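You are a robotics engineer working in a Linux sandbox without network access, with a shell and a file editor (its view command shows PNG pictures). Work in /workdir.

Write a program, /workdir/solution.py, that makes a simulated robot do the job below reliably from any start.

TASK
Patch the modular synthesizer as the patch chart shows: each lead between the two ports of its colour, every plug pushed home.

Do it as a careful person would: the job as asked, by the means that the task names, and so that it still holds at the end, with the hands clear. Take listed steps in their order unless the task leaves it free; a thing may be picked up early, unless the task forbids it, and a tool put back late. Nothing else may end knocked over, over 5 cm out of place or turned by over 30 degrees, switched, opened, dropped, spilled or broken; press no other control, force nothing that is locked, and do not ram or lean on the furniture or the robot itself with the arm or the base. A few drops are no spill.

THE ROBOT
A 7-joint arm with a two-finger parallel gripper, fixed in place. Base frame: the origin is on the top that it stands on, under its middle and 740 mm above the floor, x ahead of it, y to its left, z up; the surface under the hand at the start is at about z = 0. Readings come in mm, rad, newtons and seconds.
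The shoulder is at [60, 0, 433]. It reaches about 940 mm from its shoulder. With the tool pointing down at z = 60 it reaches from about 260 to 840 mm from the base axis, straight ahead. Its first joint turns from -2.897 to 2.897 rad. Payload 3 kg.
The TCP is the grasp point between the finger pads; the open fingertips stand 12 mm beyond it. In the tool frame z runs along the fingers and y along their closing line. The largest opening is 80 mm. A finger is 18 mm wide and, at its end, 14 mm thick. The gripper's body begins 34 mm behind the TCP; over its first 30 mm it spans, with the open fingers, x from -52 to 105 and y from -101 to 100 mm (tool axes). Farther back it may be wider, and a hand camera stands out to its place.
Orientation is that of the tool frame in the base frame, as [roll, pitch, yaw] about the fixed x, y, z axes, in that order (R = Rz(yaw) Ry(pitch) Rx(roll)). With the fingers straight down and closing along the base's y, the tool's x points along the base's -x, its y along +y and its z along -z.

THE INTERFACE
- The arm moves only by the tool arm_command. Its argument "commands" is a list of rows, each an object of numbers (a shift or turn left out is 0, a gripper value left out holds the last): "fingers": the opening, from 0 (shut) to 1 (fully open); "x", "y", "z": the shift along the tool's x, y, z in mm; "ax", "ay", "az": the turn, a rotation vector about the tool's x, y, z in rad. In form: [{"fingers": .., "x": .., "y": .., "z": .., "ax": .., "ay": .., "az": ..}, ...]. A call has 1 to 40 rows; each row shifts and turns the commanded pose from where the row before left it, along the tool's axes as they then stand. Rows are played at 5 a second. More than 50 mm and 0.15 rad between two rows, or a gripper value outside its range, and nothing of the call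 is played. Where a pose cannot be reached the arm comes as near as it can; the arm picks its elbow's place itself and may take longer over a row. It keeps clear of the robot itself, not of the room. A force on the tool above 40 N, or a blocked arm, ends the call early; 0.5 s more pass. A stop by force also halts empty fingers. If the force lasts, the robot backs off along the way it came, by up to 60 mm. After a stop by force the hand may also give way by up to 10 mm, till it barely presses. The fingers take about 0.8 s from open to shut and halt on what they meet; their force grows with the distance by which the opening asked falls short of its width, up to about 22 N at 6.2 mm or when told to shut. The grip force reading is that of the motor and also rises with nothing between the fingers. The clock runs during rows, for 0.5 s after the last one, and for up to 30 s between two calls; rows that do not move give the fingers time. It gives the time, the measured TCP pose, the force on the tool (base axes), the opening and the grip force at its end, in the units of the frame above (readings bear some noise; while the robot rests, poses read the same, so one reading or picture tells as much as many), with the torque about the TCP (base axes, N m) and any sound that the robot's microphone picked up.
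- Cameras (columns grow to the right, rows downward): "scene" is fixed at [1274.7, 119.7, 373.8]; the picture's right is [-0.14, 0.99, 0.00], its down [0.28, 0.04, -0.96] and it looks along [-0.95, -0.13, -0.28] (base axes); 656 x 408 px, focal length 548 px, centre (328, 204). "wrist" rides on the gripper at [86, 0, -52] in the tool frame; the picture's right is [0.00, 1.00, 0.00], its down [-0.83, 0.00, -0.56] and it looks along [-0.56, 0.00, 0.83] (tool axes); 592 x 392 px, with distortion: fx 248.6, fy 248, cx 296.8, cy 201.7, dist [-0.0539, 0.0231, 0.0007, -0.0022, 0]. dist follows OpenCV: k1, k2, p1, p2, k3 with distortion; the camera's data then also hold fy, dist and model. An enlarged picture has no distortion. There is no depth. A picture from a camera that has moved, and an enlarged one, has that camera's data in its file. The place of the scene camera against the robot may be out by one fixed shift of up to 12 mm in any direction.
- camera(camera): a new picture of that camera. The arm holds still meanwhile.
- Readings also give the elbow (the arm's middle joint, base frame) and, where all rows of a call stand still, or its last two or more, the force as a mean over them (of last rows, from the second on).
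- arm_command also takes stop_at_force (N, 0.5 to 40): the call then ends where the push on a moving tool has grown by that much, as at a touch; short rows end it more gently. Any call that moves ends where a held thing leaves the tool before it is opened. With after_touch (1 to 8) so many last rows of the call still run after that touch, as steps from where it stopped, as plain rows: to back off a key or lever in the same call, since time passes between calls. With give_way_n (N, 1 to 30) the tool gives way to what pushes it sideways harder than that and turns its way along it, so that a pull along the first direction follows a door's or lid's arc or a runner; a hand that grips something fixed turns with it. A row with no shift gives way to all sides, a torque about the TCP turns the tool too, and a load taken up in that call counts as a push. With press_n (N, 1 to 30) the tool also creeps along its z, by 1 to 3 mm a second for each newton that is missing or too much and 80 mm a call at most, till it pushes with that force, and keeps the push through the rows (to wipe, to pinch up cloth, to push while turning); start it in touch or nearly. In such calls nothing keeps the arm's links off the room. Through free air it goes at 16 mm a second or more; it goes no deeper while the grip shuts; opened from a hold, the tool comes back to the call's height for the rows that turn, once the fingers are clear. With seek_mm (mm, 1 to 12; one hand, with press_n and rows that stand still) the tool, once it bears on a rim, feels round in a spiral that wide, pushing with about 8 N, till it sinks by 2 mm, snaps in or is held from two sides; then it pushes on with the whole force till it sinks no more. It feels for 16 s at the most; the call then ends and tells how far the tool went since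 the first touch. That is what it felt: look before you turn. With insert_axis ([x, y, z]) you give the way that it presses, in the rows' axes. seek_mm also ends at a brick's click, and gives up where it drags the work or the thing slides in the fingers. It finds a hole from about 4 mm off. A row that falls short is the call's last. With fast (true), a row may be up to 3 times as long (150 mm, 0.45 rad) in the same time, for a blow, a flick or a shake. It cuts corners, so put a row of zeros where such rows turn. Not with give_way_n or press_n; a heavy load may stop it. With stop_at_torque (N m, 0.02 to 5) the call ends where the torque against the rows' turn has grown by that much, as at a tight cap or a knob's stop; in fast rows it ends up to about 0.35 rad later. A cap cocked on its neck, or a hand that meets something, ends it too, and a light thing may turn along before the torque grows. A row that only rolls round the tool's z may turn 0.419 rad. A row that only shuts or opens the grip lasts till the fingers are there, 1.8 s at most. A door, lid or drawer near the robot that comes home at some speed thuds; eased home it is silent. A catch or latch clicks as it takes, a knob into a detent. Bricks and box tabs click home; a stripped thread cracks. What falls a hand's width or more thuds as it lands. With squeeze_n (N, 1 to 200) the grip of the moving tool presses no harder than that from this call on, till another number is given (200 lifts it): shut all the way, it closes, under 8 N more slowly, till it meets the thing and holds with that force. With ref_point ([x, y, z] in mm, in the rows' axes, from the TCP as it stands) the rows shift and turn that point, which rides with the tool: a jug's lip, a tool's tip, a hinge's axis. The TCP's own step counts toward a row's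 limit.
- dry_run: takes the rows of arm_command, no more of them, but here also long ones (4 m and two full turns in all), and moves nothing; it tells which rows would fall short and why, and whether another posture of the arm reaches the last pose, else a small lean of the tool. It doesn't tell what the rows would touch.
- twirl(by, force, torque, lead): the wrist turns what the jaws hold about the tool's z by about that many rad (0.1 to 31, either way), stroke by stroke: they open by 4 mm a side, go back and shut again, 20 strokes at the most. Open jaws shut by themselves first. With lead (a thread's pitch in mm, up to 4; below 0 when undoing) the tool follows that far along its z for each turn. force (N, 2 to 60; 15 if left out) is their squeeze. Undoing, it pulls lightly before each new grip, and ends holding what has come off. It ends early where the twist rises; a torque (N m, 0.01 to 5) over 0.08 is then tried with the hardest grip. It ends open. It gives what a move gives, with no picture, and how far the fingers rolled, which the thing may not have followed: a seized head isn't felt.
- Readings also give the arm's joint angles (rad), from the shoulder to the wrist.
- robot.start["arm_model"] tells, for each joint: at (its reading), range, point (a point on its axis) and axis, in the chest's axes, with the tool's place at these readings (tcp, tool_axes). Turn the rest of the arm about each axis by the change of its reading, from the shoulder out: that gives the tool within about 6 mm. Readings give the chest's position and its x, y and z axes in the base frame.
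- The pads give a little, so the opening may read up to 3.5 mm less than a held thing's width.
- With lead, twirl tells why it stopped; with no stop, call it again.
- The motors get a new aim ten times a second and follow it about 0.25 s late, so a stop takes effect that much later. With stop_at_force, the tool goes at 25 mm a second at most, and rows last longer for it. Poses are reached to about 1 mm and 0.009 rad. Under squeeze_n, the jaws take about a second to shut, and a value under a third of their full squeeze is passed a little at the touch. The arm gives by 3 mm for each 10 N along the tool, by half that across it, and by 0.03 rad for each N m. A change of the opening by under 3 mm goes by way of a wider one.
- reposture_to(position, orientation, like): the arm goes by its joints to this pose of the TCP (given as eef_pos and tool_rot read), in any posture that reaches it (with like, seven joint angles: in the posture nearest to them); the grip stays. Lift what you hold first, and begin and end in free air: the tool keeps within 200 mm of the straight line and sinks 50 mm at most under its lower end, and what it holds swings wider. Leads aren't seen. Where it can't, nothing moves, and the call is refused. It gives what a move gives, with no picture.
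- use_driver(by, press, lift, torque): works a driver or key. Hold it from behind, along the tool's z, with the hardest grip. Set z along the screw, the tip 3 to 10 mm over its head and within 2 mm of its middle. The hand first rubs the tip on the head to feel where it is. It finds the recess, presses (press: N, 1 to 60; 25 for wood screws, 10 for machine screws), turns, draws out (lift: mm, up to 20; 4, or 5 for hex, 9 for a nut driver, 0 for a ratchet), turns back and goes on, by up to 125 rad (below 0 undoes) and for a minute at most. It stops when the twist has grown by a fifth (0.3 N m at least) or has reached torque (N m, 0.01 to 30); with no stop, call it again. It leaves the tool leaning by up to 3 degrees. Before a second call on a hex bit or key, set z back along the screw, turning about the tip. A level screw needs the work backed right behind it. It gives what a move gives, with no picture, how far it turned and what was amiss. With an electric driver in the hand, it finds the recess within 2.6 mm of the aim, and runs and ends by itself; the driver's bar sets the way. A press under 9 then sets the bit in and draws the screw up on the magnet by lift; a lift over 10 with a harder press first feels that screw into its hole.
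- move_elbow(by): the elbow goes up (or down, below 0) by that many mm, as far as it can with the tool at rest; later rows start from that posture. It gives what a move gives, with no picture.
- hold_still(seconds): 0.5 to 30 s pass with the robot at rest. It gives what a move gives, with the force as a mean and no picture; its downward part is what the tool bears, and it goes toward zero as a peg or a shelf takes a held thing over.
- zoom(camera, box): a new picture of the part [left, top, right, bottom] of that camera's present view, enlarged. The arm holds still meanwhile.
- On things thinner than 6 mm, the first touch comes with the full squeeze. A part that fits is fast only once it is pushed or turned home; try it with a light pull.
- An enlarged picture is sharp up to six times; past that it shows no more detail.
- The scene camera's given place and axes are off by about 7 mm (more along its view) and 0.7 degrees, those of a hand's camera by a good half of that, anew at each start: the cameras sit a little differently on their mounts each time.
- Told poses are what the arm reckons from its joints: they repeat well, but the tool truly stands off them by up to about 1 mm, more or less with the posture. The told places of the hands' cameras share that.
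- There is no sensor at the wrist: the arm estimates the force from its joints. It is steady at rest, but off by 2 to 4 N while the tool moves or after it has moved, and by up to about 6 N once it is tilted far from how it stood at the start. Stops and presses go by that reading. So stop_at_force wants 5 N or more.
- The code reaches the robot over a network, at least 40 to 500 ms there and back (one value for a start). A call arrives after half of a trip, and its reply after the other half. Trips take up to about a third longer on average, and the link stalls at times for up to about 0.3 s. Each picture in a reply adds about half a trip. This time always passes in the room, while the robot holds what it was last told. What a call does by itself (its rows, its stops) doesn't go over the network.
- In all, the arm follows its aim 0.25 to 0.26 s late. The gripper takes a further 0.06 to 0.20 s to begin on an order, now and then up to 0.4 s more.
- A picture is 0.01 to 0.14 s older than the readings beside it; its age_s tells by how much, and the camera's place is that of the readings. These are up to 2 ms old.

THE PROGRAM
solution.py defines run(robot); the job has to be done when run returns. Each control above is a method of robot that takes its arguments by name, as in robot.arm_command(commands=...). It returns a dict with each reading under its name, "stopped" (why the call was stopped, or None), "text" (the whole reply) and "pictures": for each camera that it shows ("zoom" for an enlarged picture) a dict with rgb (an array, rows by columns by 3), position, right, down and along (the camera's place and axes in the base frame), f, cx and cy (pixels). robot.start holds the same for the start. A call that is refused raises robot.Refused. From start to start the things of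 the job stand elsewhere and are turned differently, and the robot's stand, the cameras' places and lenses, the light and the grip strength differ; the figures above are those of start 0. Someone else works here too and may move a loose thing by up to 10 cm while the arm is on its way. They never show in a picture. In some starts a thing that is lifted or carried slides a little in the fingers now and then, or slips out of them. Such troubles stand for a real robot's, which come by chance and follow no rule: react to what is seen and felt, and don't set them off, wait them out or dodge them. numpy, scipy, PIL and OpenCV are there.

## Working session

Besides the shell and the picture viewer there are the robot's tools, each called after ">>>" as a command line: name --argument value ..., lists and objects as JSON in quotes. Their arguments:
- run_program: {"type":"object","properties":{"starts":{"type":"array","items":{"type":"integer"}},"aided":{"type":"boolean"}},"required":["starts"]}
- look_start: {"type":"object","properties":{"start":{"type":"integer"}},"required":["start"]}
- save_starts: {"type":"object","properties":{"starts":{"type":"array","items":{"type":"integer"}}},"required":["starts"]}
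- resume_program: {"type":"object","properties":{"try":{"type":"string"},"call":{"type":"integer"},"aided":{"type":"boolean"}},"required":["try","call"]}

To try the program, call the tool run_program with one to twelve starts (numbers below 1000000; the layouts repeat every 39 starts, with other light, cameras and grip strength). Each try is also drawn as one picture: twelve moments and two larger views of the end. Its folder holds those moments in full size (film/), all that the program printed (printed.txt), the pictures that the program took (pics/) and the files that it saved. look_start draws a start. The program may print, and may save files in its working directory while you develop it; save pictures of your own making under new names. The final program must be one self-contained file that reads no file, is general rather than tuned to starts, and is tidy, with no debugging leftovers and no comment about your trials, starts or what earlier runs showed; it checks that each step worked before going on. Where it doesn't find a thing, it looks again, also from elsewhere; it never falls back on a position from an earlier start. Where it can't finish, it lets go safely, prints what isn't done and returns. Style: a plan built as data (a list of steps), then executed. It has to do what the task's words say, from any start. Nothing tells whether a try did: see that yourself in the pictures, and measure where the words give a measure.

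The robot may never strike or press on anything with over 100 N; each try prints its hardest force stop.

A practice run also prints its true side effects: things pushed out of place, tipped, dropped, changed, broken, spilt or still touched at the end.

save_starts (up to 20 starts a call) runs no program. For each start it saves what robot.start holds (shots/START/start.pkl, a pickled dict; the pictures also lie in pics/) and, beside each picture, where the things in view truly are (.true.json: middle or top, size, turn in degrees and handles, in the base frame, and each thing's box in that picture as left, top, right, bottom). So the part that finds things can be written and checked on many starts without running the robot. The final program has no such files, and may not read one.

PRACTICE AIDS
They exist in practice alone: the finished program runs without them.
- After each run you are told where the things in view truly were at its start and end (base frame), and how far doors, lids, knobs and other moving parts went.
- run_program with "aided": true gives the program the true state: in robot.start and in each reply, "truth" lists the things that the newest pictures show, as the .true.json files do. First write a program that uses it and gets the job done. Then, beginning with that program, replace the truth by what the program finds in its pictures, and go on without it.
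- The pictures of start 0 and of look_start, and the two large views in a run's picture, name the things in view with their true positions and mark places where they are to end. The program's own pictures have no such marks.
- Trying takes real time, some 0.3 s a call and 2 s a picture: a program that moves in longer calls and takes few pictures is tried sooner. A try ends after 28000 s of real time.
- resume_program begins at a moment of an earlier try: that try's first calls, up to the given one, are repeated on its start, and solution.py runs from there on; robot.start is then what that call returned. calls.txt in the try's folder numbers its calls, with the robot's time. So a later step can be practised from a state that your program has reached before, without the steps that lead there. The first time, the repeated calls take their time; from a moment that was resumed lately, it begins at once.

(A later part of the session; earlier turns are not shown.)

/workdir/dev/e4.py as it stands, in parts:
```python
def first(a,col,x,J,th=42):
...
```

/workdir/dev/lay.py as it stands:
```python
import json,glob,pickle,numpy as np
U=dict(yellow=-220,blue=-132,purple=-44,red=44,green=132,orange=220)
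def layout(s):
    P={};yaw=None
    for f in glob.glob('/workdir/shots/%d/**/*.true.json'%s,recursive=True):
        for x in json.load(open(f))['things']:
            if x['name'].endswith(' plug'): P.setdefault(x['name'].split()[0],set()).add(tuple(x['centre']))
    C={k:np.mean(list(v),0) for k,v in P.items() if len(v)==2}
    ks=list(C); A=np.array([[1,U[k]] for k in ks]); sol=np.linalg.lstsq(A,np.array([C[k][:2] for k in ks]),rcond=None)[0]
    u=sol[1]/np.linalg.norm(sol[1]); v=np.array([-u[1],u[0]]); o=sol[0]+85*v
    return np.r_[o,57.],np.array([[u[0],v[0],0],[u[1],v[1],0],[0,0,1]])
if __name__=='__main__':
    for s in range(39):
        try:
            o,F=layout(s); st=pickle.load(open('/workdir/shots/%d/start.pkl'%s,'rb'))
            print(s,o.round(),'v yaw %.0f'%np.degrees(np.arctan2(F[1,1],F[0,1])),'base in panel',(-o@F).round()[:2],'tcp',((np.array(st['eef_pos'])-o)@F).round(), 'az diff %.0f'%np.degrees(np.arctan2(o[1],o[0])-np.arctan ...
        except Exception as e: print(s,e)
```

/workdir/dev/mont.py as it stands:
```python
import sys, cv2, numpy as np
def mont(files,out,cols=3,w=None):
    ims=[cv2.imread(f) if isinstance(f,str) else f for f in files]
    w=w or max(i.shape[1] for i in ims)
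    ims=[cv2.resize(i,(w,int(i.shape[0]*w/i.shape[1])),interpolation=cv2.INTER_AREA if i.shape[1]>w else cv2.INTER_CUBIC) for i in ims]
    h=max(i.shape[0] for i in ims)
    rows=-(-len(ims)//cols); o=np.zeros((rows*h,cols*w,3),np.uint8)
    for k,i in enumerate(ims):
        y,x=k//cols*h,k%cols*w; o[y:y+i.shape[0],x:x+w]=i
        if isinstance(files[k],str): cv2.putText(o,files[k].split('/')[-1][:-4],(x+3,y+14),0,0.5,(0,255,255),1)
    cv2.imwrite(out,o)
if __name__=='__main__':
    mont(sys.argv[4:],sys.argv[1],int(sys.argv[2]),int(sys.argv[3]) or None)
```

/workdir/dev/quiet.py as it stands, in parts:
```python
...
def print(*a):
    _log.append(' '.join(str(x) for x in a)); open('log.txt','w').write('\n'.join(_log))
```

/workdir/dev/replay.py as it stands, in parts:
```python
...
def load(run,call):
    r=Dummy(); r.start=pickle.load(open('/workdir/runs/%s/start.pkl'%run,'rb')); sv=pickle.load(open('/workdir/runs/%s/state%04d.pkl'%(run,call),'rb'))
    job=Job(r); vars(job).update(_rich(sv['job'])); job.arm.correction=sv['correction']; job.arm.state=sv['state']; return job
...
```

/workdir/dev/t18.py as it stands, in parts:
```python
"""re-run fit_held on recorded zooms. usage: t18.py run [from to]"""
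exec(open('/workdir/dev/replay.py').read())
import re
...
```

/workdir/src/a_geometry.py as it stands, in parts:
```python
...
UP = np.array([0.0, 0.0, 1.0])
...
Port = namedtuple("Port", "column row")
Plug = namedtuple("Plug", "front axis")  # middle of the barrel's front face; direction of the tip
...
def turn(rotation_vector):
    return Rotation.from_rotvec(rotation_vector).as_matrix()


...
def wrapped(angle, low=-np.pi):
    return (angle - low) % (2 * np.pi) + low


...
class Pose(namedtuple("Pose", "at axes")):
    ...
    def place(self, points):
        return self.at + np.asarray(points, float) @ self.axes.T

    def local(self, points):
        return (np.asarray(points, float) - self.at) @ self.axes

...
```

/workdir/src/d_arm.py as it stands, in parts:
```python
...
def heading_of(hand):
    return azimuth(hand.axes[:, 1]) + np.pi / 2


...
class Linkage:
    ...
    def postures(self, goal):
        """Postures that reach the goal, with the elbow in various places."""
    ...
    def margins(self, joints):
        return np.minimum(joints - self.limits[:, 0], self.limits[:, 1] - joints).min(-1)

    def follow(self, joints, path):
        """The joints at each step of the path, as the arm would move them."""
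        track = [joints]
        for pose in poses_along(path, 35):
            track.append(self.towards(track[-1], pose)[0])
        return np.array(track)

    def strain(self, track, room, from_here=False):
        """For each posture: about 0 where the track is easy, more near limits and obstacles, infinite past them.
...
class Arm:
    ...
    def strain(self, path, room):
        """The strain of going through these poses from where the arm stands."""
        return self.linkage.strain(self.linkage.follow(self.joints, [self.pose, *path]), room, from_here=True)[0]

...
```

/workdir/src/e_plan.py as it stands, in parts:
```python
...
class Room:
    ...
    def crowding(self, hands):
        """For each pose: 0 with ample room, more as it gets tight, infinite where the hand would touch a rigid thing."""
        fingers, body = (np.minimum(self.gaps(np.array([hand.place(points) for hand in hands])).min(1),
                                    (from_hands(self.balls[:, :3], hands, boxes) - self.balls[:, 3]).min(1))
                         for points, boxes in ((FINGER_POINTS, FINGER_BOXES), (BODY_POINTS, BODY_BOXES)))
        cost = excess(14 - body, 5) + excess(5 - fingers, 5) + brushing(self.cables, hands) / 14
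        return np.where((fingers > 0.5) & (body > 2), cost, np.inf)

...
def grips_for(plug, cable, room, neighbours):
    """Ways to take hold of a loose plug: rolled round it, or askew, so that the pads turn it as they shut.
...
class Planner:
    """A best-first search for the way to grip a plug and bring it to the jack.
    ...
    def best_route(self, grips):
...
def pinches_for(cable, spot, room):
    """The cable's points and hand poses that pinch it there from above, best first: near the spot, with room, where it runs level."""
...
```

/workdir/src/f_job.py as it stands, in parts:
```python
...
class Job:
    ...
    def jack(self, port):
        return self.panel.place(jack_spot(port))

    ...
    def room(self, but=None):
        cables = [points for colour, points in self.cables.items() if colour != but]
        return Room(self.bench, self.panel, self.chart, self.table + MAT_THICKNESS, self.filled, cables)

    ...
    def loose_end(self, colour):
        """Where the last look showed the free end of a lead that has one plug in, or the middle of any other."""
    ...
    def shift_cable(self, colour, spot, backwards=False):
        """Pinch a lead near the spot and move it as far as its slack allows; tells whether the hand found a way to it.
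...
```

```bash
cd /workdir; cat dev/sum.sh; dev/sum.sh 027_start19 220; ls runs/027_start19
```

```text
#!/bin/bash
# compact log: dev/sum.sh RUN_startN [width]
grep -v '  cand\|  move\|^read\|^adjust\|^match\|^follow\|  prepare\|^chart\|  reposture\|^  rise\|  withdraw\|^rises\|^held\|^pick\|^grip\|^  File\|^    \|^Traceback\|^$\|^ \[\|^snap.*\(aim\|done\|grip\)' /workdir/runs/$1/log.txt | python3 -c "
import sys,re
out=''
for l in sys.stdin:
    l=l.strip()
    if l.startswith('STEP'): w=l.split(); out+='\n'+(w[2][0].upper()+w[3] if w[1]=='plug_in' else w[1])+' t%s c%s:'%(w[-3].split('.')[0],w[-1]); continue
    if l.startswith('route s'): w=l.split(); l='s%s l%s c%s h%s'%(w[2],w[6],w[8],l.split()[-1].strip('.]'))
    elif l.startswith('press'):
        m=re.search(r'touch: \[(.*?)\]',l); l='p%s%s%s(%s)'%(l.split()[1],'S' if 'sank' in l else 'F' if 'limit' in l else '-','!' if 'snap' in l else '',m.group(1).split(',')[-1].strip() if m else '')
    elif l.startswith('seek'): l='off'+re.sub(r'(\.\d)\d',r'\1',re.sub(r' +',' ',l[5:l.index(']')+1]))
    elif l.startswith('snap'): l='[s%s]'%l.split()[1]
    else: l='{'+re.sub(r' +',' ',l.replace('; the commanded pose is now the measured one',''))[:170]+'}'
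    out+=' '+l
print(out)" | cut -c1-${2:-700}

B4F t449 c214: {shift purple [ 84.94 -26.46 14. ] [ 76.04 -25.41 30.03] [(82.66908578855471), (95.07286166065978)]} {pinch 2.9} {SETBACK the purple lead lay over the jack} [s1]
B4F t495 c233: {shift purple [ 92.57 -24.6 14. ] [88.11 52.92 71.86] [(101.42729289826656), (87.2818022856844)]} {pinch 2.6} {SETBACK the purple lead lay over the jack} [s2]
B4F t536 c252: s54 l170 c5.0 h28 p11S!(-12.3) off[-0.3 0.3 0.4]
Y1B t590 c278: s40 l-10 c9.4 h28 {STOP stopped in row 3: the force on the tool changed by as much as was asked; the commanded pos [261. 5.5 33.9] left [ 0.18 2.72 -6.65] [-0.4, -1.7, -0.7]} {STOP stopped in row 3: the fo
Y1B t634 c296: s40 l-10 c13.9 h73 p11S!(-5.5) off[-0.3 -1.1 0.3]
Y3F t704 c323: s48 l160 c2.0 h28 p11S!(-13.4) off[-0.1 -1.4 0.4]
G0B t762 c349: s43 l-10 c4.9 h28 p11S!(-11.8) off[ 0.0 -1.4 1.5]
G2F t834 c380: s-84 l-180 c7.6 h10 p11S!(-4.4) off[-0.1 0.5 2.4]
R0F t896 c404: s40 l-120 c14.9 h28 p11S(-11.3) p18S!(-2.4) off[-1.0 0.6 0.7]
R1F t980 c436: s54 l-170 c38.0 h73 {SETBACK the fingers missed the red plug's barrel} [s10]
R1F t1023 c454: {route none 0 0} {SETBACK no red plug lay where it could be taken} [s11]
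R1F t1054 c474: {SETBACK too few views are in reach} [s12]
R1F t1088 c502: {route none 0 0} {SETBACK no red plug lay where it could be taken} [s13]
R1F t1113 c520: {route none 0 0} {SETBACK no red plug lay where it could be taken} [s14]
R1F t1152 c550: {route none 0 0} {SETBACK no red plug lay where it could be taken} [s15] {RuntimeError: dev limit} {real time 1484.851}
calls.txt
film
film.png
log.txt
pics
printed.txt
s01_setback.png
s02_setback.png
s03_done.png
s04_setback.png
s05_done.png
s06_done.png
s07_done.png
s08_done.png
s09_done.png
s10_setback.png
s11_setback.png
s12_setback.png
s13_setback.png
s14_setback.png
s15_setback.png
solution.py
start.pkl
state0214.pkl
state0233.pkl
state0252.pkl
state0278.pkl
state0296.pkl
state0323.pkl
state0349.pkl
state0380.pkl
state0404.pkl
state0436.pkl
state0454.pkl
state0474.pkl
state0502.pkl
state0520.pkl
state0550.pkl
```

View /workdir/runs/027_start19/film.png

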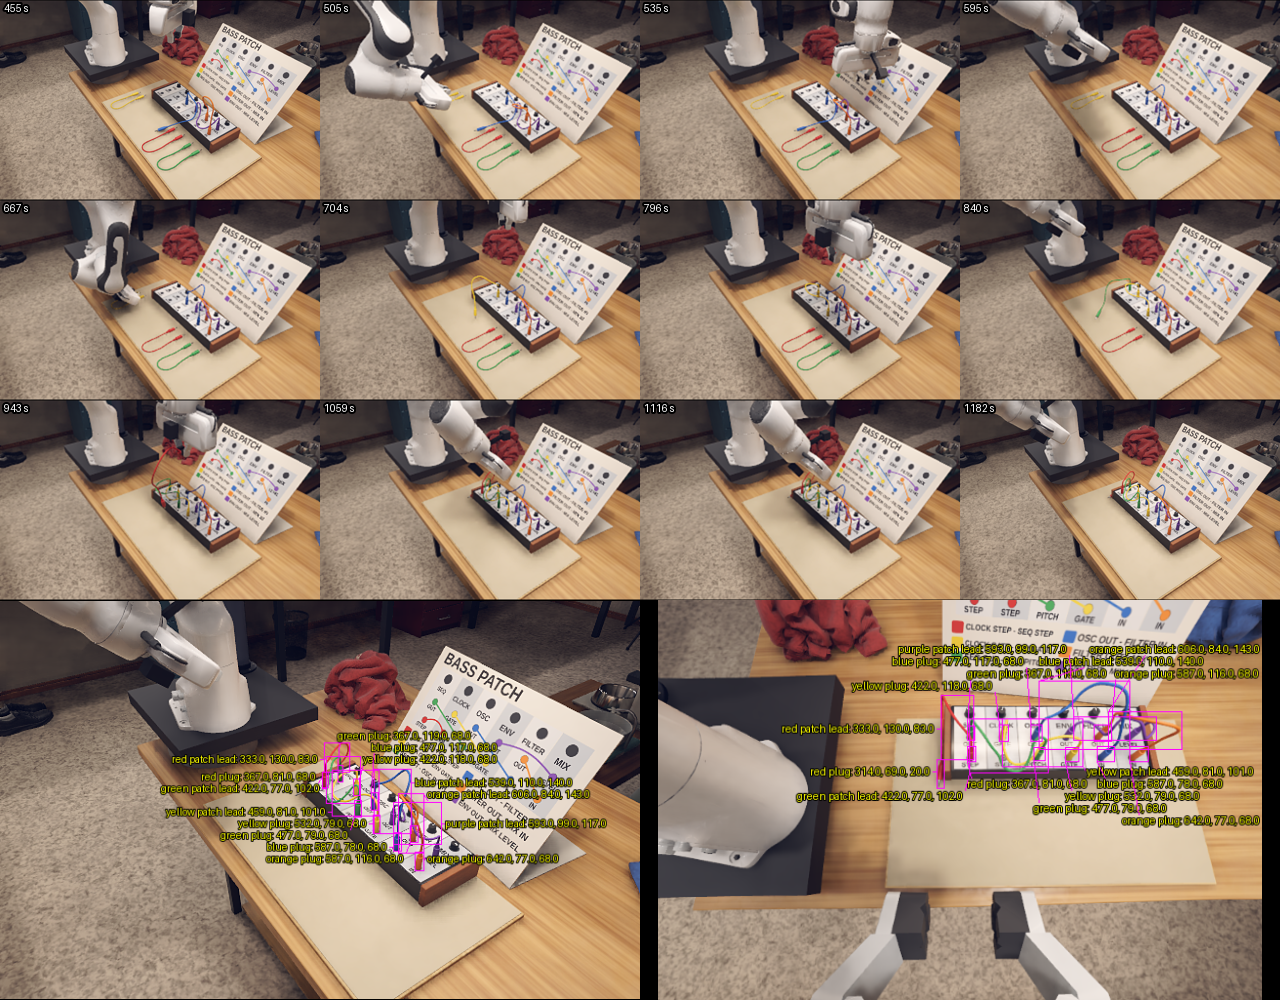

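```bash
cd /workdir; awk '/STEP plug_in red 0F/,0' runs/027_start19/log.txt | grep -v '  cand\|^rises\|^  rise' | cut -c1-230 | head -150; python3 dev/mont.py /tmp/m.png 3 520 runs/027_start19/s08_done.png runs/027_start19/s09_done.png runs/027_start19/s10_setback.png runs/027_start19/s11_setback.png runs/027_start19/s13_setback.png runs/027_start19/s15_setback.png
```

```text
STEP plug_in red 0F 896.5 call 404
  prepare 1.009 [1.43 1.52 1.55] 17
  move [321. -87. 350.] 7 miss 1.0 F 2 [-0.28 -0.44 -0.45  2.76  0.48  1.36  0.68] dq 0.01
  move [321. -87. 172.] 4 miss 1.9 F 2 [-0.2   0.24 -0.46  2.7   0.87  1.12  0.14] dq 0.02
  move [ 398. -143.  186.] 3 miss 1.3 F 2 [-0.32  0.48 -0.42  2.31  0.87  1.49  0.18] dq 0.01
  move [477. -89. 172.] 3 miss 0.9 F 1 [-0.12  0.46 -0.36  2.31  1.01  1.23  0.32] dq 0.02
  move [ 554. -145.  186.] 3 miss 1.5 F 2 [-0.29  0.71 -0.32  1.88  1.01  1.57  0.4 ] dq 0.01
  move [632. -91. 172.] 3 miss 0.5 F 2 [-0.14  0.73 -0.28  1.79  1.04  1.34  0.56] dq 0.01
  move [617. -85. 350.] 4 miss 0.7 F 2 [-0.08  0.34 -0.34  1.92  0.88  1.43  0.79] dq 0.02
follow 0.869
route slant 40 skew 0 lean -120 cost 14.9 grip 2.9 n 230 via [ -48. -173.   74.] [ -8. -29.  28.]
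  prepare 0.446 [1.18 1.28 1.29] 14
  move [569.   4. 350.] 7 miss 1.5 F 2 [ 0.25 -0.01 -0.24  2.31 -0.    0.84  1.59] dq 0.02
  move [569. -26.  90.] 8 miss 1.0 F 2 [-0.16  0.74 -0.12  2.03  1.13  1.07  0.39] dq 0.01
pick red [ 66.16 -74.17 -40.51] [0. 1. 0.] refit [-0.1   0.33 -0.42] [1. 1. 1. 1.] held [ 4.15  0.   22.38]
  move [569.  -2.  40.] 3 miss 0.9 F 2 [-0.14  0.86 -0.07  1.97  1.17  1.    0.36] dq 0.01
  move [569.   4.  27.] 3 miss 0.9 F 4 [-0.14  0.89 -0.06  1.96  1.2   0.98  0.35] dq 0.00
grip 9.4 [-0.91 -0.28 -0.07]
  move [569.   4. 350.] 12 miss 1.2 F 2 [ 0.33 -0.02 -0.32  2.31 -0.01  0.84  1.6 ] dq 0.04
  prepare inf [0.84 0.97 1.22] 8
  reposture [ 0.21 -0.28 -0.41  2.56 -0.24  1.54 -3.25] [ 0.03  0.   -0.03 -0.   -0.   -0.    0.01] None [ 0.52  0.19 -0.5 ]
  move [328. -91. 224.] 6 miss 0.6 F 1 [ 0.24  0.05 -0.46  2.63 -0.18  1.15 -3.3 ] dq 0.01
  move [376.  76. 115.] 16 miss 1.0 F 3 [ 0.23  0.43 -0.13  2.5   0.57  0.91 -3.04] dq 0.05
held [ 0.32 -0.68  1.06] 1.146 0.563
  move [376.  75.  97.] 2 miss 1.0 F 3 [ 0.24  0.49 -0.14  2.47  0.6   0.89 -3.06] dq 0.02
  move [376.  75.  93.] 1 miss 0.6 F 2 [ 0.24  0.5  -0.14  2.47  0.61  0.89 -3.08] dq 0.00
press 11 4.5 stopped in row 3: it sank and bears again, or is held from two sides; the commanded pose is now the measured one ['the tool went since the first touch: [-1.3, -0.8, -11.3]'] 9.4 [-0.6, -1.7, 0.3]
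press 18 1 stopped in row 3: it sank and bears again, or is held from two sides; the commanded pose is now the measured one ['the tool went since the first touch: [0.5, 0.0, -2.4]', 'heard: snap'] 9.4 [-0.9, -0.5, 2.8]
seek [-1.06  0.63  0.76] True bias [-0.01 -0.75  0.  ]
  withdraw 0 0.305
  move [435.  38. 225.] 10 miss 0.7 F 2 [ 0.14  0.26 -0.19  2.33  0.39  1.28 -2.95] dq 0.03
  move [376.  74. 350.] 5 miss 1.1 F 2 [ 0.17 -0.16 -0.15  2.48  0.34  1.5  -2.74] dq 0.01
snap 9 done
STEP plug_in red 1F 980.2 call 436
  prepare inf [1.12 1.16 1.29] 16
  reposture [-1.24 -0.44  0.5   2.73  0.72  1.58  0.43] [ 0.06  0.02 -0.06 -0.   -0.01 -0.02  0.01] None [-0.01 -0.42  0.  ]
  move [321. -86. 172.] 4 miss 1.6 F 0 [-1.16  0.23  0.46  2.72  0.69  0.98  0.28] dq 0.05
  move [ 404. -142.  186.] 3 miss 0.9 F 2 [-1.19  0.48  0.45  2.34  0.59  1.24  0.41] dq 0.03
  move [488. -88. 172.] 3 miss 1.7 F 2 [-1.02  0.51  0.54  2.32  0.66  0.95  0.56] dq 0.01
  move [488. -88. 350.] 4 miss 1.1 F 1 [-1.06  0.02  0.57  2.33  0.74  1.34  0.71] dq 0.05
follow 0.805
route slant 54 skew -12 lean -170 cost 38.0 grip 22.3 n 362 via [ 75. -40.  50.] [ 26. -14.  73.]
  prepare inf [6.42 6.64  inf] 2
  reposture [ 0.43 -0.58 -0.25  2.79 -0.19  1.24 -0.06] [-0.02  0.01  0.02 -0.    0.01 -0.01 -0.01] None [-0.61 -0.48 -0.5 ]
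  move [322.  45. 100.] 6 miss 1.4 F 2 [ 0.48  0.31 -0.29  2.87 -0.59  0.24 -0.41] dq 0.03
pick red [-191.    -79.52  -39.93] [-0.17 -0.93 -0.32] refit [-0.15  0.03 -0.28] [1.   1.   1.   0.89] held [ 9.18  0.   18.78]
  move [316.  37.  45.] 3 miss 1.2 F 3 [ 0.57  0.59 -0.37  2.8  -0.65  0.02 -0.31] dq 0.01
  move [315.  36.  31.] 3 miss 0.6 F 1 [ 0.56  0.64 -0.36  2.77 -0.65 -0.01 -0.31] dq 0.01
grip 8.6 [-0.35 -0.14  0.66]
SETBACK the fingers missed the red plug's barrel
snap 10 setback
  withdraw 0 2.777
  move [333.  61. 225.] 11 miss 0.7 F 2 [ 0.43 -0.22 -0.15  2.92 -0.36  0.72 -0.6 ] dq 0.02
  move [398.  45. 350.] 5 miss 0.5 F 1 [ 0.41 -0.56 -0.3   2.82 -0.21  0.87 -0.89] dq 0.01
STEP plug_in red 1F 1023.3 call 454
  prepare 1.439 [2.13 2.19 2.21] 20
  move [362. -19. 350.] 21 miss 0.9 F 1 [-0.03 -0.47 -0.46  2.81  0.62  1.21  0.82] dq 0.01
  move [332.  -5. 172.] 5 miss 0.9 F 2 [ 0.09  0.18 -0.49  2.81  1.1   1.05  0.15] dq 0.04
  move [410. -61. 186.] 3 miss 1.0 F 2 [-0.03  0.42 -0.52  2.45  1.04  1.42  0.18] dq 0.02
  move [489.  -7. 172.] 3 miss 0.8 F 2 [ 0.13  0.43 -0.42  2.37  1.18  1.18  0.35] dq 0.01
  move [489.  -7. 350.] 4 miss 0.7 F 2 [ 0.16 -0.08 -0.48  2.45  0.83  1.22  0.79] dq 0.02
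follow 0.799
  prepare inf [7.43 7.81  inf] 2
  reposture [-0.42 -0.1   0.12  2.5   0.97  1.21  0.75] [ 0.03  0.   -0.03 -0.   -0.   -0.    0.  ] None [0.59 0.05 0.23]
  reposture [-1.07 -0.29  0.85  2.57  1.1   1.19  0.72] [ 0.06  0.02 -0.06  0.   -0.02 -0.02  0.01] None [ 0.24 -0.29 -0.02]
  reposture [-1.54 -0.7   1.28  2.46  1.23  1.55  0.68] [ 0.03  0.08 -0.01  0.   -0.04 -0.07  0.02] None [ 0.34 -0.14 -0.1 ]
  move [490.  41. 238.] 3 miss 0.9 F 3 [-1.85 -0.58  1.73  2.49  1.35  1.3   0.52] dq 0.02
  move [411. -14. 247.] 3 miss 0.8 F 1 [-1.95 -0.46  1.59  2.64  1.21  1.44  0.33] dq 0.01
  move [333.  43. 238.] 3 miss 0.7 F 1 [-1.26 -0.76  1.23  2.96  1.4   1.41  0.41] dq 0.03
  move [390.  29. 350.] 3 miss 1.0 F 1 [-1.27 -0.84  0.98  2.73  1.15  1.63  0.6 ] dq 0.01
follow 0.834
route none 0 0
  prepare inf [inf inf inf] 0
  prepare inf [inf inf inf] 0
  prepare inf [inf inf inf] 0
  prepare inf [inf inf inf] 0
  prepare inf [inf inf inf] 0
  prepare inf [inf inf inf] 0
  prepare inf [inf inf inf] 0
  prepare inf [inf inf inf] 0
  prepare inf [inf inf inf] 0
  prepare inf [inf inf inf] 0
  prepare inf [inf inf inf] 0
  prepare inf [inf inf inf] 0
  prepare inf [inf inf inf] 0
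  prepare inf [inf inf inf] 0
  prepare inf [inf inf inf] 0
  prepare inf [inf inf inf] 0
  prepare inf [5.68 7.85  inf] 2
  prepare inf [4.59  inf  inf] 1
  prepare inf [inf inf inf] 0
  prepare inf [6.35  inf  inf] 1
SETBACK no red plug lay where it could be taken
snap 11 setback
STEP plug_in red 1F 1054.9 call 474
  prepare 6.206 [] 0
  move [390.  29. 350.] 1 miss 0.9 F 1 [-1.27 -0.84  0.98  2.73  1.15  1.63  0.6 ] dq 0.01
  move [333.  43. 238.] 3 miss 1.5 F 1 [-1.26 -0.76  1.24  2.96  1.4   1.41  0.41] dq 0.01
  move [411. -14. 247.] 3 miss 0.8 F 2 [-1.96 -0.43  1.6   2.63  1.18  1.41  0.34] dq 0.05
  move [490.  41. 238.] 3 miss 1.0 F 2 [-1.86 -0.54  1.75  2.49  1.32  1.25  0.53] dq 0.01
  move [490.  41. 350.] 3 miss 1.2 F 2 [-1.46 -0.57  1.24  2.48  1.16  1.43  0.72] dq 0.03
follow 0.832
  prepare inf [0.98 1.14 1.5 ] 14
  reposture [-1.22  0.28  0.88  2.13  0.62  1.21  0.91] [ 0.05 -0.01 -0.06 -0.01  0.02  0.02 -0.01] None [-0.03  0.23  0.2 ]
  move [571. -71. 172.] 4 miss 1.3 F 2 [-1.02  0.7   0.67  2.1   0.52  0.91  0.77] dq 0.01
  move [ 496. -125.  186.] 3 miss 1.0 F 2 [-1.24  0.68  0.66  2.16  0.52  1.16  0.63] dq 0.01
  move [423. -69. 172.] 3 miss 0.7 F 0 [-1.25  0.43  0.73  2.53  0.64  0.87  0.51] dq 0.02
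  move [ 348. -123.  186.] 3 miss 0.9 F 2 [-1.45  0.43  0.62  2.52  0.52  1.17  0.38] dq 0.01
  move [ 348. -123.  350.] 4 miss 0.9 F 2 [-1.46 -0.31  0.69  2.59  0.71  1.57  0.43] dq 0.02
follow 0.829
  prepare inf [] 0
  prepare inf [] 0
  prepare 0.0 [0.7 0.7 0.7] 29
  move [411. -14. 350.] 3 miss 1.0 F 2 [-1.29 -0.41  0.85  2.63  0.99  1.51  0.58] dq 0.01
  move [411. -14. 247.] 3 miss 1.3 F 1 [-1.33  0.01  0.96  2.67  0.93  1.07  0.49] dq 0.07
  move [411. -14. 350.] 3 miss 1.7 F 2 [-1.29 -0.42  0.85  2.63  1.    1.51  0.57] dq 0.01
  prepare 1.167 [0.7  0.71 0.72] 20
  reposture [-0.81 -0.21  0.67  2.51  0.89  1.12  0.89] [ 0.05  0.02 -0.05 -0.   -0.01 -0.01  0.01] None [ 0.44  0.16 -0.5 ]
  move [490.  41. 238.] 3 miss 1.2 F 2 [-0.72  0.12  0.64  2.54  0.89  0.77  0.76] dq 0.03
  move [490.  41. 350.] 3 miss 0.5 F 1 [-0.72 -0.2   0.59  2.51  0.87  1.1   0.91] dq 0.02
SETBACK too few views are in reach
snap 12 setback
STEP plug_in red 1F 1088.5 call 502
  prepare inf [6.57 8.39  inf] 2
  reposture [-1.54 -0.7   1.28  2.46  1.23  1.55  0.68] [ 0.03  0.08 -0.01  0.   -0.04 -0.07  0.02] None [0.24 0.06 0.1 ]
  move [490.  41. 238.] 3 miss 1.0 F 2 [-1.85 -0.59  1.74  2.49  1.35  1.3   0.53] dq 0.02
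  move [411. -14. 247.] 3 miss 0.8 F 0 [-1.94 -0.46  1.58  2.64  1.2   1.43  0.33] dq 0.02
  move [333.  43. 238.] 3 miss 0.5 F 2 [-1.27 -0.76  1.24  2.96  1.4   1.42  0.4 ] dq 0.03
  move [390.  29. 350.] 3 miss 1.0 F 2 [-1.27 -0.85  0.98  2.74  1.16  1.64  0.61] dq 0.01
follow 0.838
  prepare 6.158 [] 0
  move [390.  29. 350.] 1 miss 0.8 F 1 [-1.27 -0.85  0.98  2.74  1.16  1.63  0.6 ] dq 0.00
  move [333.  43. 238.] 3 miss 0.9 F 2 [-1.27 -0.75  1.24  2.96  1.39  1.41  0.41] dq 0.02
  move [411. -14. 247.] 3 miss 1.3 F 1 [-1.93 -0.43  1.58  2.65  1.19  1.41  0.33] dq 0.04
  move [490.  41. 238.] 3 miss 0.6 F 2 [-1.87 -0.54  1.76  2.49  1.32  1.26  0.53] dq 0.02
  move [490.  41. 350.] 3 miss 1.2 F 2 [-1.47 -0.56  1.25  2.46  1.15  1.44  0.73] dq 0.04
follow 0.827
route none 0 0
  prepare inf [inf inf inf] 0
  prepare inf [inf inf inf] 0
  prepare inf [inf inf inf] 0
  prepare inf [inf inf inf] 0
  prepare inf [inf inf inf] 0
  prepare inf [inf inf inf] 0
  prepare inf [inf inf inf] 0
  prepare inf [inf inf inf] 0
  prepare inf [inf inf inf] 0
  prepare inf [inf inf inf] 0
  prepare inf [inf inf inf] 0
  prepare inf [inf inf inf] 0
```

View /tmp/m.png

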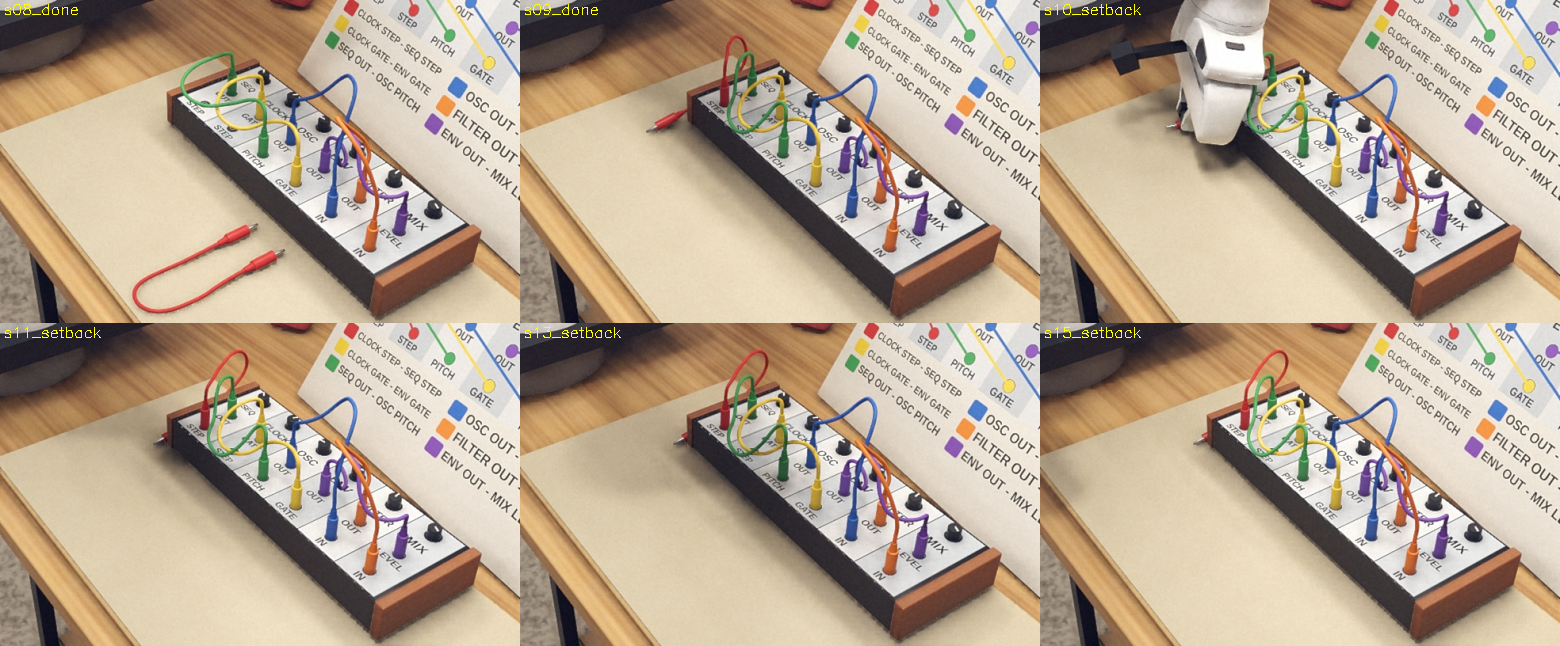

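```bash
cd /workdir; for r in runs/025_* runs/024_* runs/023_*; do echo $r; dev/sum.sh $(basename $r) 260 | grep '^R[01]F'; done; cat dev/offline.py; cat dev/replay.py
```

```text
runs/025_start14
R0F t627 c295: s40 l90 c7.2 h28 p11S!(-5.9) off[ 0.4 0.7 -0.4] {STOP stopped in row 8: the force on the tool changed by as much as was asked; the commanded pos [685.2 -81. 191.9] left [-0.4 -0.43 33.1 ] [0.4, -2.4, 2.3]} [s11]
R1F t703 c329: s54 l-180 c4.5 h28 p11S!(-5.8) off[-0.8 -0.2 -0.1]
runs/025_start15
R0F t636 c292: s43 l80 c5.2 h28 p11S!(-4.5) off[-0.5 0.4 1.1]
R1F t706 c321: s-84 l-180 c6.9 h28 p11S!(-6.7) off[ 0.0 -0.3 1.9]
runs/025_start16
R0F t830 c365: s43 l80 c5.3 h28 p11S!(-5.5) off[-0.1 -0.5 0.7 ]
R1F t895 c394: s54 l-170 c4.8 h28 p11S!(-5.6) off[-0.2 0.2 1.2]
runs/025_start19
runs/025_start21
R0F t612 c295: s40 l70 c8.2 h28 p11-(-3.1) off[ 1.1 5.2 10.9] {stands [-0.08 5.75 11.21] [ 0.03 0.02 -1. ]} p11-(-0.8) off[-0.3 5.1 10.9] {stands [ 0.61 4.81 10.31] [-0.05 -0.02 -1. ]} {TROUBLE the red plug has slid too far in the fingers} [s11] {SETBACK the r
R0F t728 c340: s36 l90 c11.3 h28 p11S!(-6.1) off[0.0 0.0 0.4]
R1F t789 c369: s-72 l-180 c5.8 h28 p11S!(-5.9) off[-0.3 -0.8 1. ]
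runs/025_start50
runs/025_start51
R0F t650 c298: s43 l80 c5.6 h28 p11S!(-5.9) off[ 0.1 -0.4 1.0]
R1F t717 c327: s54 l-170 c5.4 h28 p11S!(-5.8) off[-0.3 0.1 1.5]
runs/025_start77
R0F t684 c314: s43 l90 c5.0 h28 p11S!(-12.9) off[ 0.7 -0.2 -0.9]
R1F t755 c345: s-84 l-180 c5.8 h28 p11S!(-5.7) off[-0.3 0.1 0.6]
runs/024_start11
runs/024_start12
runs/024_start20
R0F t664 c311: s40 l70 c7.0 h28 p11S!(-5.7) off[ 0.3 0.2 -1.2]
R1F t730 c341: s-84 l-180 c8.6 h28 p11S!(-6.0) off[ 0.0 0.1 -0.2]
runs/024_start28
R0F t674 c302: s43 l70 c5.7 h28 p11S!(-5.7) off[-0.1 -0.3 -0.7]
R1F t741 c332: s-84 l-180 c7.7 h28 p11S!(-5.7) off[-0.3 -0.1 0.2]
runs/024_start33
R0F t985 c401: s43 l70 c5.8 h28 p11S!(-5.6) off[-0.1 0.0 -1.8]
R1F t1049 c429: s-72 l-180 c4.8 h10 p11S!(-5.7) off[ 0.0 -0.8 0.5]
runs/024_start38
runs/023_start33
import sys,glob,json,pickle,os,time
import numpy as np,cv2
np.set_printoptions(precision=2,suppress=True,linewidth=170)
def trace(*a): print(*[round(float(x),3) if isinstance(x,(float,np.floating)) else x for x in a])
exec(''.join(open(f).read() for f in sorted(glob.glob('/workdir/src/[a-z]_*.py'))))
def pic(f):
    if f.endswith('.pkl'): return pickle.load(open(f,'rb'))['pic']
    p=json.load(open(f[:-4]+'.json')); p['rgb']=cv2.imread(f)[:,:,::-1].copy(); return p
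sys.path.insert(0,'/workdir/dev')
from lay import layout
def draw(sils,plugs,name='view/m.png',half=40,k=5,centres=None):
    rows=[]
    for j,p in enumerate(plugs):
        row=[]
        for s in sils:
            c=s.view.project(middle_of(p))[0]; M=np.array([[k,0,k*(half-c[0])],[0,k,k*(half-c[1])]],float)
            im=cv2.warpAffine(s.view.rgb,M,(2*half*k,2*half*k),flags=cv2.INTER_CUBIC)[:,:,::-1].copy()
            M2=np.array([[k/2,0,k*(half-c[0])-k/4],[0,k/2,k*(half-c[1])-k/4]],float); f=cv2.warpAffine(s.field,M2,im.shape[:2],borderValue=-9)
            cs,_=cv2.findContours((f>0).astype(np.uint8),cv2.RETR_LIST,cv2.CHAIN_APPROX_NONE); cv2.drawContours(im,cs,-1,(255,255,255),1)
            P,cl=outline(p,s.view.pose.at)
            for u in s.view.project(P[cl])[0]: cv2.circle(im,tuple(int(round(t)) for t in (u-c+half)*k),2,(0,0,0),-1)
            row.append(im)
        rows.append(np.hstack(row))
    cv2.imwrite(name,np.vstack(rows))
exec(open('/workdir/dev/offline.py').read())
_h=open('/workdir/dev/hooks.py').read(); exec(_h[_h.index('def _plain'):_h.index('def checkpoint')])
class Dummy:
    class Refused(Exception): pass
def load(run,call):
    r=Dummy(); r.start=pickle.load(open('/workdir/runs/%s/start.pkl'%run,'rb')); sv=pickle.load(open('/workdir/runs/%s/state%04d.pkl'%(run,call),'rb'))
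    job=Job(r); vars(job).update(_rich(sv['job'])); job.arm.correction=sv['correction']; job.arm.state=sv['state']; return job
def views_of(job,run,nums): return [View(pic(glob.glob('/workdir/runs/%s/pics/%03d_*.png'%(run,n))[0]),job.arm.correction) for n in nums]
def states(run): return sorted(int(f[-8:-4]) for f in glob.glob('/workdir/runs/%s/state*.pkl'%run))grep: /workdir/runs/023_start33/log.txt: No such file or directory
```

```bash
cd /workdir; cat > dev/t22.py <<'E'
exec(open('/workdir/dev/replay.py').read())
job=load('027_start19',474); arm=job.arm; colour='red'; room=job.room(but=colour); cable=job.cables[colour]
print(job.panel.at, len(cable)); print(job.panel.local(cable)[::4])
spot=job.loose_end(colour); print('spot',job.panel.local(spot))
L=arm.linkage
for k,hand in pinches_for(cable,spot,room)[:30]:
    P=L.postures(hand)
    s=L.strain(P[None].repeat(2,0),room) if len(P) else []
    print(job.panel.local(hand.at),hand.at.round(),'head %.2f'%wrapped(heading_of(hand)),len(P),np.sort(s)[:2],'crowd %.1f'%room.crowding([hand])[0])
E
python3 dev/t22.py
```

```text
[504.39  98.55  56.05] 49
[[-182.98   47.88    2.12]
 [-183.27   60.53   10.65]
 [-183.2    69.78   21.06]
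 [-181.97   68.33   44.93]
 [-179.01   58.12   54.95]
 [-173.53   43.17   58.96]
 [-163.1    19.63   58.46]
 [-168.51   33.84   60.38]
 [-161.55   20.04   56.34]
 [-154.48    9.97   59.27]
 [-138.34  -20.1    26.48]
 [-135.87  -20.15   30.42]
 [-138.09  -14.1    53.63]]
spot [-182.98   47.88    2.12]
[-169.37   35.01   58.42] [335. 136. 114.] head -1.15 21 [0.27 0.28] crowd 0.0
[-169.37   35.01   58.42] [335. 136. 114.] head 2.00 15 [0.09 0.15] crowd 0.0
[-164.19   24.81   58.19] [341. 125. 114.] head -1.09 23 [0.28 0.28] crowd 0.0
[-164.19   24.81   58.19] [341. 125. 114.] head 2.05 14 [0.18 0.26] crowd 0.0
[-164.89   25.93   58.16] [340. 127. 114.] head -1.12 23 [0.28 0.28] crowd 0.0
[-164.89   25.93   58.16] [340. 127. 114.] head 2.03 15 [0.14 0.27] crowd 0.0
[-156.41   12.33   57.65] [348. 113. 114.] head -0.95 21 [0.23 0.23] crowd 0.2
[-156.41   12.33   57.65] [348. 113. 114.] head 2.19 13 [0.22 0.24] crowd 0.2
[-155.58   11.22   57.59] [349. 112. 114.] head -0.95 24 [0.11 0.23] crowd 0.3
[-155.58   11.22   57.59] [349. 112. 114.] head 2.20 15 [0.22 0.25] crowd 0.3
[-176.15   51.87   56.87] [329. 153. 113.] head -1.25 24 [0.16 0.22] crowd 0.0
[-176.15   51.87   56.87] [329. 153. 113.] head 1.89 23 [0.07 0.17] crowd 0.0
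[-176.15   51.87   56.87] [329. 153. 113.] head -1.25 24 [0.16 0.22] crowd 0.0
[-176.15   51.87   56.87] [329. 153. 113.] head 1.89 23 [0.07 0.17] crowd 0.0
[-151.59    5.77   57.5 ] [353. 106. 114.] head -0.95 19 [0.2  0.21] crowd 0.4
[-151.59    5.77   57.5 ] [353. 106. 114.] head 2.20 15 [0.17 0.19] crowd 0.4
[-145.35   -3.15   56.16] [359.  97. 112.] head -1.00 20 [0.15 0.16] crowd 0.5
[-145.35   -3.15   56.16] [359.  97. 112.] head 2.14 16 [0.15 0.16] crowd 0.5
[-183.19   65.03   15.37] [322. 166.  71.] head 1.45 18 [0.04 0.04] crowd 0.5
[-183.19   65.03   15.37] [322. 166.  71.] head -1.69 25 [0.03 0.04] crowd 0.5
[-183.02   67.92   21.13] [322. 169.  77.] head -1.61 26 [0.03 0.03] crowd 0.3
[-183.02   67.92   21.13] [322. 169.  77.] head 1.54 19 [0.03 0.03] crowd 0.3
[-181.33   65.58   47.88] [324. 166. 104.] head -1.27 28 [0.07 0.08] crowd 0.3
[-181.33   65.58   47.88] [324. 166. 104.] head 1.88 18 [0.08 0.09] crowd 0.3
[-182.18   68.65   43.42] [323. 170.  99.] head 1.84 18 [0.05 0.05] crowd 0.3
[-182.18   68.65   43.42] [323. 170.  99.] head -1.30 27 [0.04 0.04] crowd 0.3
[-183.08   71.74   29.84] [322. 173.  86.] head -1.30 27 [0.01 0.01] crowd 0.3
[-183.08   71.74   29.84] [322. 173.  86.] head 1.84 22 [0.01 0.01] crowd 0.3
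[-182.32   69.57   38.95] [323. 170.  95.] head 1.79 21 [0.02 0.02] crowd 0.3
[-182.32   69.57   38.95] [323. 170.  95.] head -1.35 25 [0.02 0.02] crowd 0.3
```

```bash
cd /workdir; cat >> dev/t22.py <<'E'
print('---')
def prep(first,rest,room):
    path=first+rest; P0=L.postures(first[-1]); P=L.follow(P0,first[::-1])[-1]; tr=L.follow(P,path)
    m=L.margins(tr).min(0); j=np.abs(np.diff(tr,axis=0)).max((0,2)); b=np.argmax(m)
    i=np.argmin(L.margins(tr)[:,b])
    print([job.panel.local(p.at).round() for p in (first[2],first[-1])],'head %.2f %.2f'%(wrapped(heading_of(first[2])),wrapped(heading_of(first[-1]))),len(P),'best margin %.2f jump %.2f'%(m[b],j[b]),i,len(tr),tr[i,b]); return False
arm.prepare=prep
job.shift_cable(colour,spot)
E
python3 dev/t22.py | awk '/^---/,0' | sed 's/array//g'
```

```text
---
[([-169.,   35.,   58.]), ([-120.,  -72.,   17.])] head -1.15 -1.58 24 best margin 0.14 jump 0.45 18 23 [-1.84  0.33  1.7   2.89 -0.87  0.47 -0.88]
[([-169.,   35.,   58.]), ([-120.,  -72.,   17.])] head 2.00 1.56 20 best margin 0.04 jump 0.26 5 23 [ 0.35 -0.06  0.13  2.99  0.05  0.21  1.57]
[([-164.,   25.,   58.]), ([-123.,  -63.,   20.])] head -1.09 -1.58 22 best margin 0.13 jump 0.50 17 22 [ 1.28 -0.31 -1.39  2.9  -0.82  0.46 -0.89]
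[([-164.,   25.,   58.]), ([-123.,  -63.,   20.])] head 2.05 1.56 22 best margin 0.04 jump 0.32 5 22 [ 0.24 -0.06  0.21  2.99  0.09  0.21  1.45]
[([-165.,   26.,   58.]), ([-123.,  -64.,   19.])] head -1.12 -1.58 22 best margin 0.04 jump 1.50 17 22 [-0.73 -0.19  1.07  2.99  0.78  0.27 -1.99]
[([-165.,   26.,   58.]), ([-123.,  -64.,   19.])] head 2.03 1.56 22 best margin 0.04 jump 0.30 5 22 [ 0.27 -0.06  0.18  2.99  0.08  0.21  1.49]
[([-156.,   12.,   58.]), ([-127.,  -51.,   24.])] head -0.95 -1.58 22 best margin 0.12 jump 0.56 19 24 [-1.9   0.29  1.84  2.91 -0.77  0.45 -0.88]
[([-156.,   12.,   58.]), ([-127.,  -51.,   24.])] head 2.19 1.56 22 best margin 0.08 jump 0.79 19 24 [-0.86 -0.11  1.15  2.96  0.44  0.33  1.45]
[([-156.,   11.,   58.]), ([-127.,  -51.,   24.])] head -0.95 -1.58 22 best margin 0.12 jump 0.56 19 24 [-1.9   0.29  1.84  2.91 -0.77  0.45 -0.88]
[([-156.,   11.,   58.]), ([-127.,  -51.,   24.])] head 2.20 1.56 23 best margin 0.08 jump 0.78 19 24 [-0.86 -0.13  1.16  2.95  0.47  0.34  1.43]
[([-176.,   52.,   57.]), ([-115.,  -85.,   12.])] head -1.25 -1.58 23 best margin 0.16 jump 0.44 20 25 [-2.06  0.45  1.88  2.88 -0.91  0.59 -0.9 ]
[([-176.,   52.,   57.]), ([-115.,  -85.,   12.])] head 1.89 1.56 22 best margin 0.05 jump 0.15 5 25 [ 0.53 -0.05 -0.02  2.99 -0.01  0.2   1.77]
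[([-176.,   52.,   57.]), ([-115.,  -86.,   11.])] head -1.25 -1.58 21 best margin 0.16 jump 0.44 20 25 [-2.06  0.45  1.88  2.88 -0.91  0.59 -0.9 ]
[([-176.,   52.,   57.]), ([-115.,  -86.,   11.])] head 1.89 1.56 22 best margin 0.05 jump 0.15 5 25 [ 0.53 -0.05 -0.02  2.99 -0.01  0.2   1.77]
[([-152.,    6.,   58.]), ([-129.,  -46.,   26.])] head -0.95 -1.58 24 best margin 0.12 jump 0.58 19 24 [-1.91  0.29  1.87  2.91 -0.76  0.45 -0.88]
[([-152.,    6.,   58.]), ([-129.,  -46.,   26.])] head 2.20 1.56 21 best margin 0.11 jump 0.67 19 24 [-0.85 -0.23  1.21  2.93  0.65  0.41  1.32]
[([-145.,   -3.,   56.]), ([-131.,  -37.,   29.])] head -1.00 -1.58 23 best margin 0.12 jump 0.62 19 24 [-1.94  0.3   1.93  2.92 -0.76  0.46 -0.85]
[([-145.,   -3.,   56.]), ([-131.,  -37.,   29.])] head 2.14 1.56 20 best margin 0.13 jump 0.58 19 24 [-0.82 -0.33  1.24  2.91  0.79  0.48  1.25]
[([-183.,   65.,   15.]), ([-104., -121.,   -1.])] head 1.45 1.56 18 best margin -0.26 jump 0.48 8 27 [ 0.57  0.41 -0.03  2.89 -0.11 -0.16  2.34]
[([-183.,   65.,   15.]), ([-104., -121.,   -1.])] head -1.69 -1.58 23 best margin 0.17 jump 0.46 22 27 [-2.05  0.36  1.78  2.87 -0.85  0.52 -1.04]
```

```bash
cd /workdir; cat > dev/t23.py <<'E'
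exec(open('/workdir/dev/replay.py').read())
job=load('027_start19',404); arm=job.arm; colour='red'; room=job.room(but=colour); cable=job.cables[colour]
F=job.panel.axes
plugs=[Plug(job.panel.place([u,-74.2,-40.5]),F[:,1]) for u in (22,66)]
grips=[g for p in plugs for g in grips_for(p,cable,room,[o for o in plugs if o is not p])]
for port in (Port(0,0),Port(1,0)):
    print(port)
    for lean in range(-150,181,30):
        P=Planner(arm.linkage,room,job.jack(port),None,[]); P.sides=[turn(UP*np.radians(a))@F[:,1] for a in (lean-10,lean,lean+10)]
        print(lean,end=' '); P.best_route(grips)
E
python3 dev/t23.py
```

```text
Port(column=0, row=0)
-150 route slant 43 skew 0 lean -140 cost 17.9 grip 1.8 n 142 via [ -50. -192.   74.] [ -7. -29.  28.]
-120 route slant 40 skew 0 lean -120 cost 12.6 grip 2.9 n 131 via [ -48. -173.   74.] [ -8. -29.  28.]
-90 route none 120 100
-60 route none 120 100
-30 route none 120 100
0 route slant 40 skew 0 lean 10 cost 14.6 grip 2.9 n 141 via [  23. -120.   74.] [  6. -29.  28.]
30 route none 120 100
60 route none 127 100
90 route none 129 100
120 route slant 36 skew 0 lean 130 cost 17.0 grip 6.4 n 158 via [ 103. -180.   74.] [ 15. -26.  28.]
150 route slant -72 skew -0 lean 160 cost 17.3 grip 3.8 n 151 via [ 159. -154.   74.] [ 22. -21.  28.]
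180 route slant 48 skew 0 lean 170 cost 16.0 grip 1.9 n 150 via [ 168. -157.   74.] [ 22. -20.  28.]
Port(column=1, row=0)
-150 route slant 43 skew 0 lean -140 cost 17.0 grip 1.8 n 149 via [-110. -187.   74.] [-15. -26.  28.]
-120 route none 120 100
-90 route none 120 100
-60 route none 120 100
-30 route none 120 100
0 route slant 36 skew 0 lean 0 cost 22.0 grip 6.4 n 143 via [  31. -125.   74.] [  7. -29.  28.]
30 route none 120 100
60 route none 153 100
90 route none 122 100
120 route slant 43 skew 0 lean 130 cost 10.6 grip 1.8 n 135 via [ 103. -180.   74.] [ 15. -26.  28.]
150 route slant 43 skew 0 lean 140 cost 11.6 grip 1.8 n 150 via [ 110. -187.   74.] [ 15. -26.  28.]
180 route slant 48 skew 0 lean 170 cost 15.6 grip 1.9 n 192 via [ 168. -157.   74.] [ 22. -20.  28.]
```

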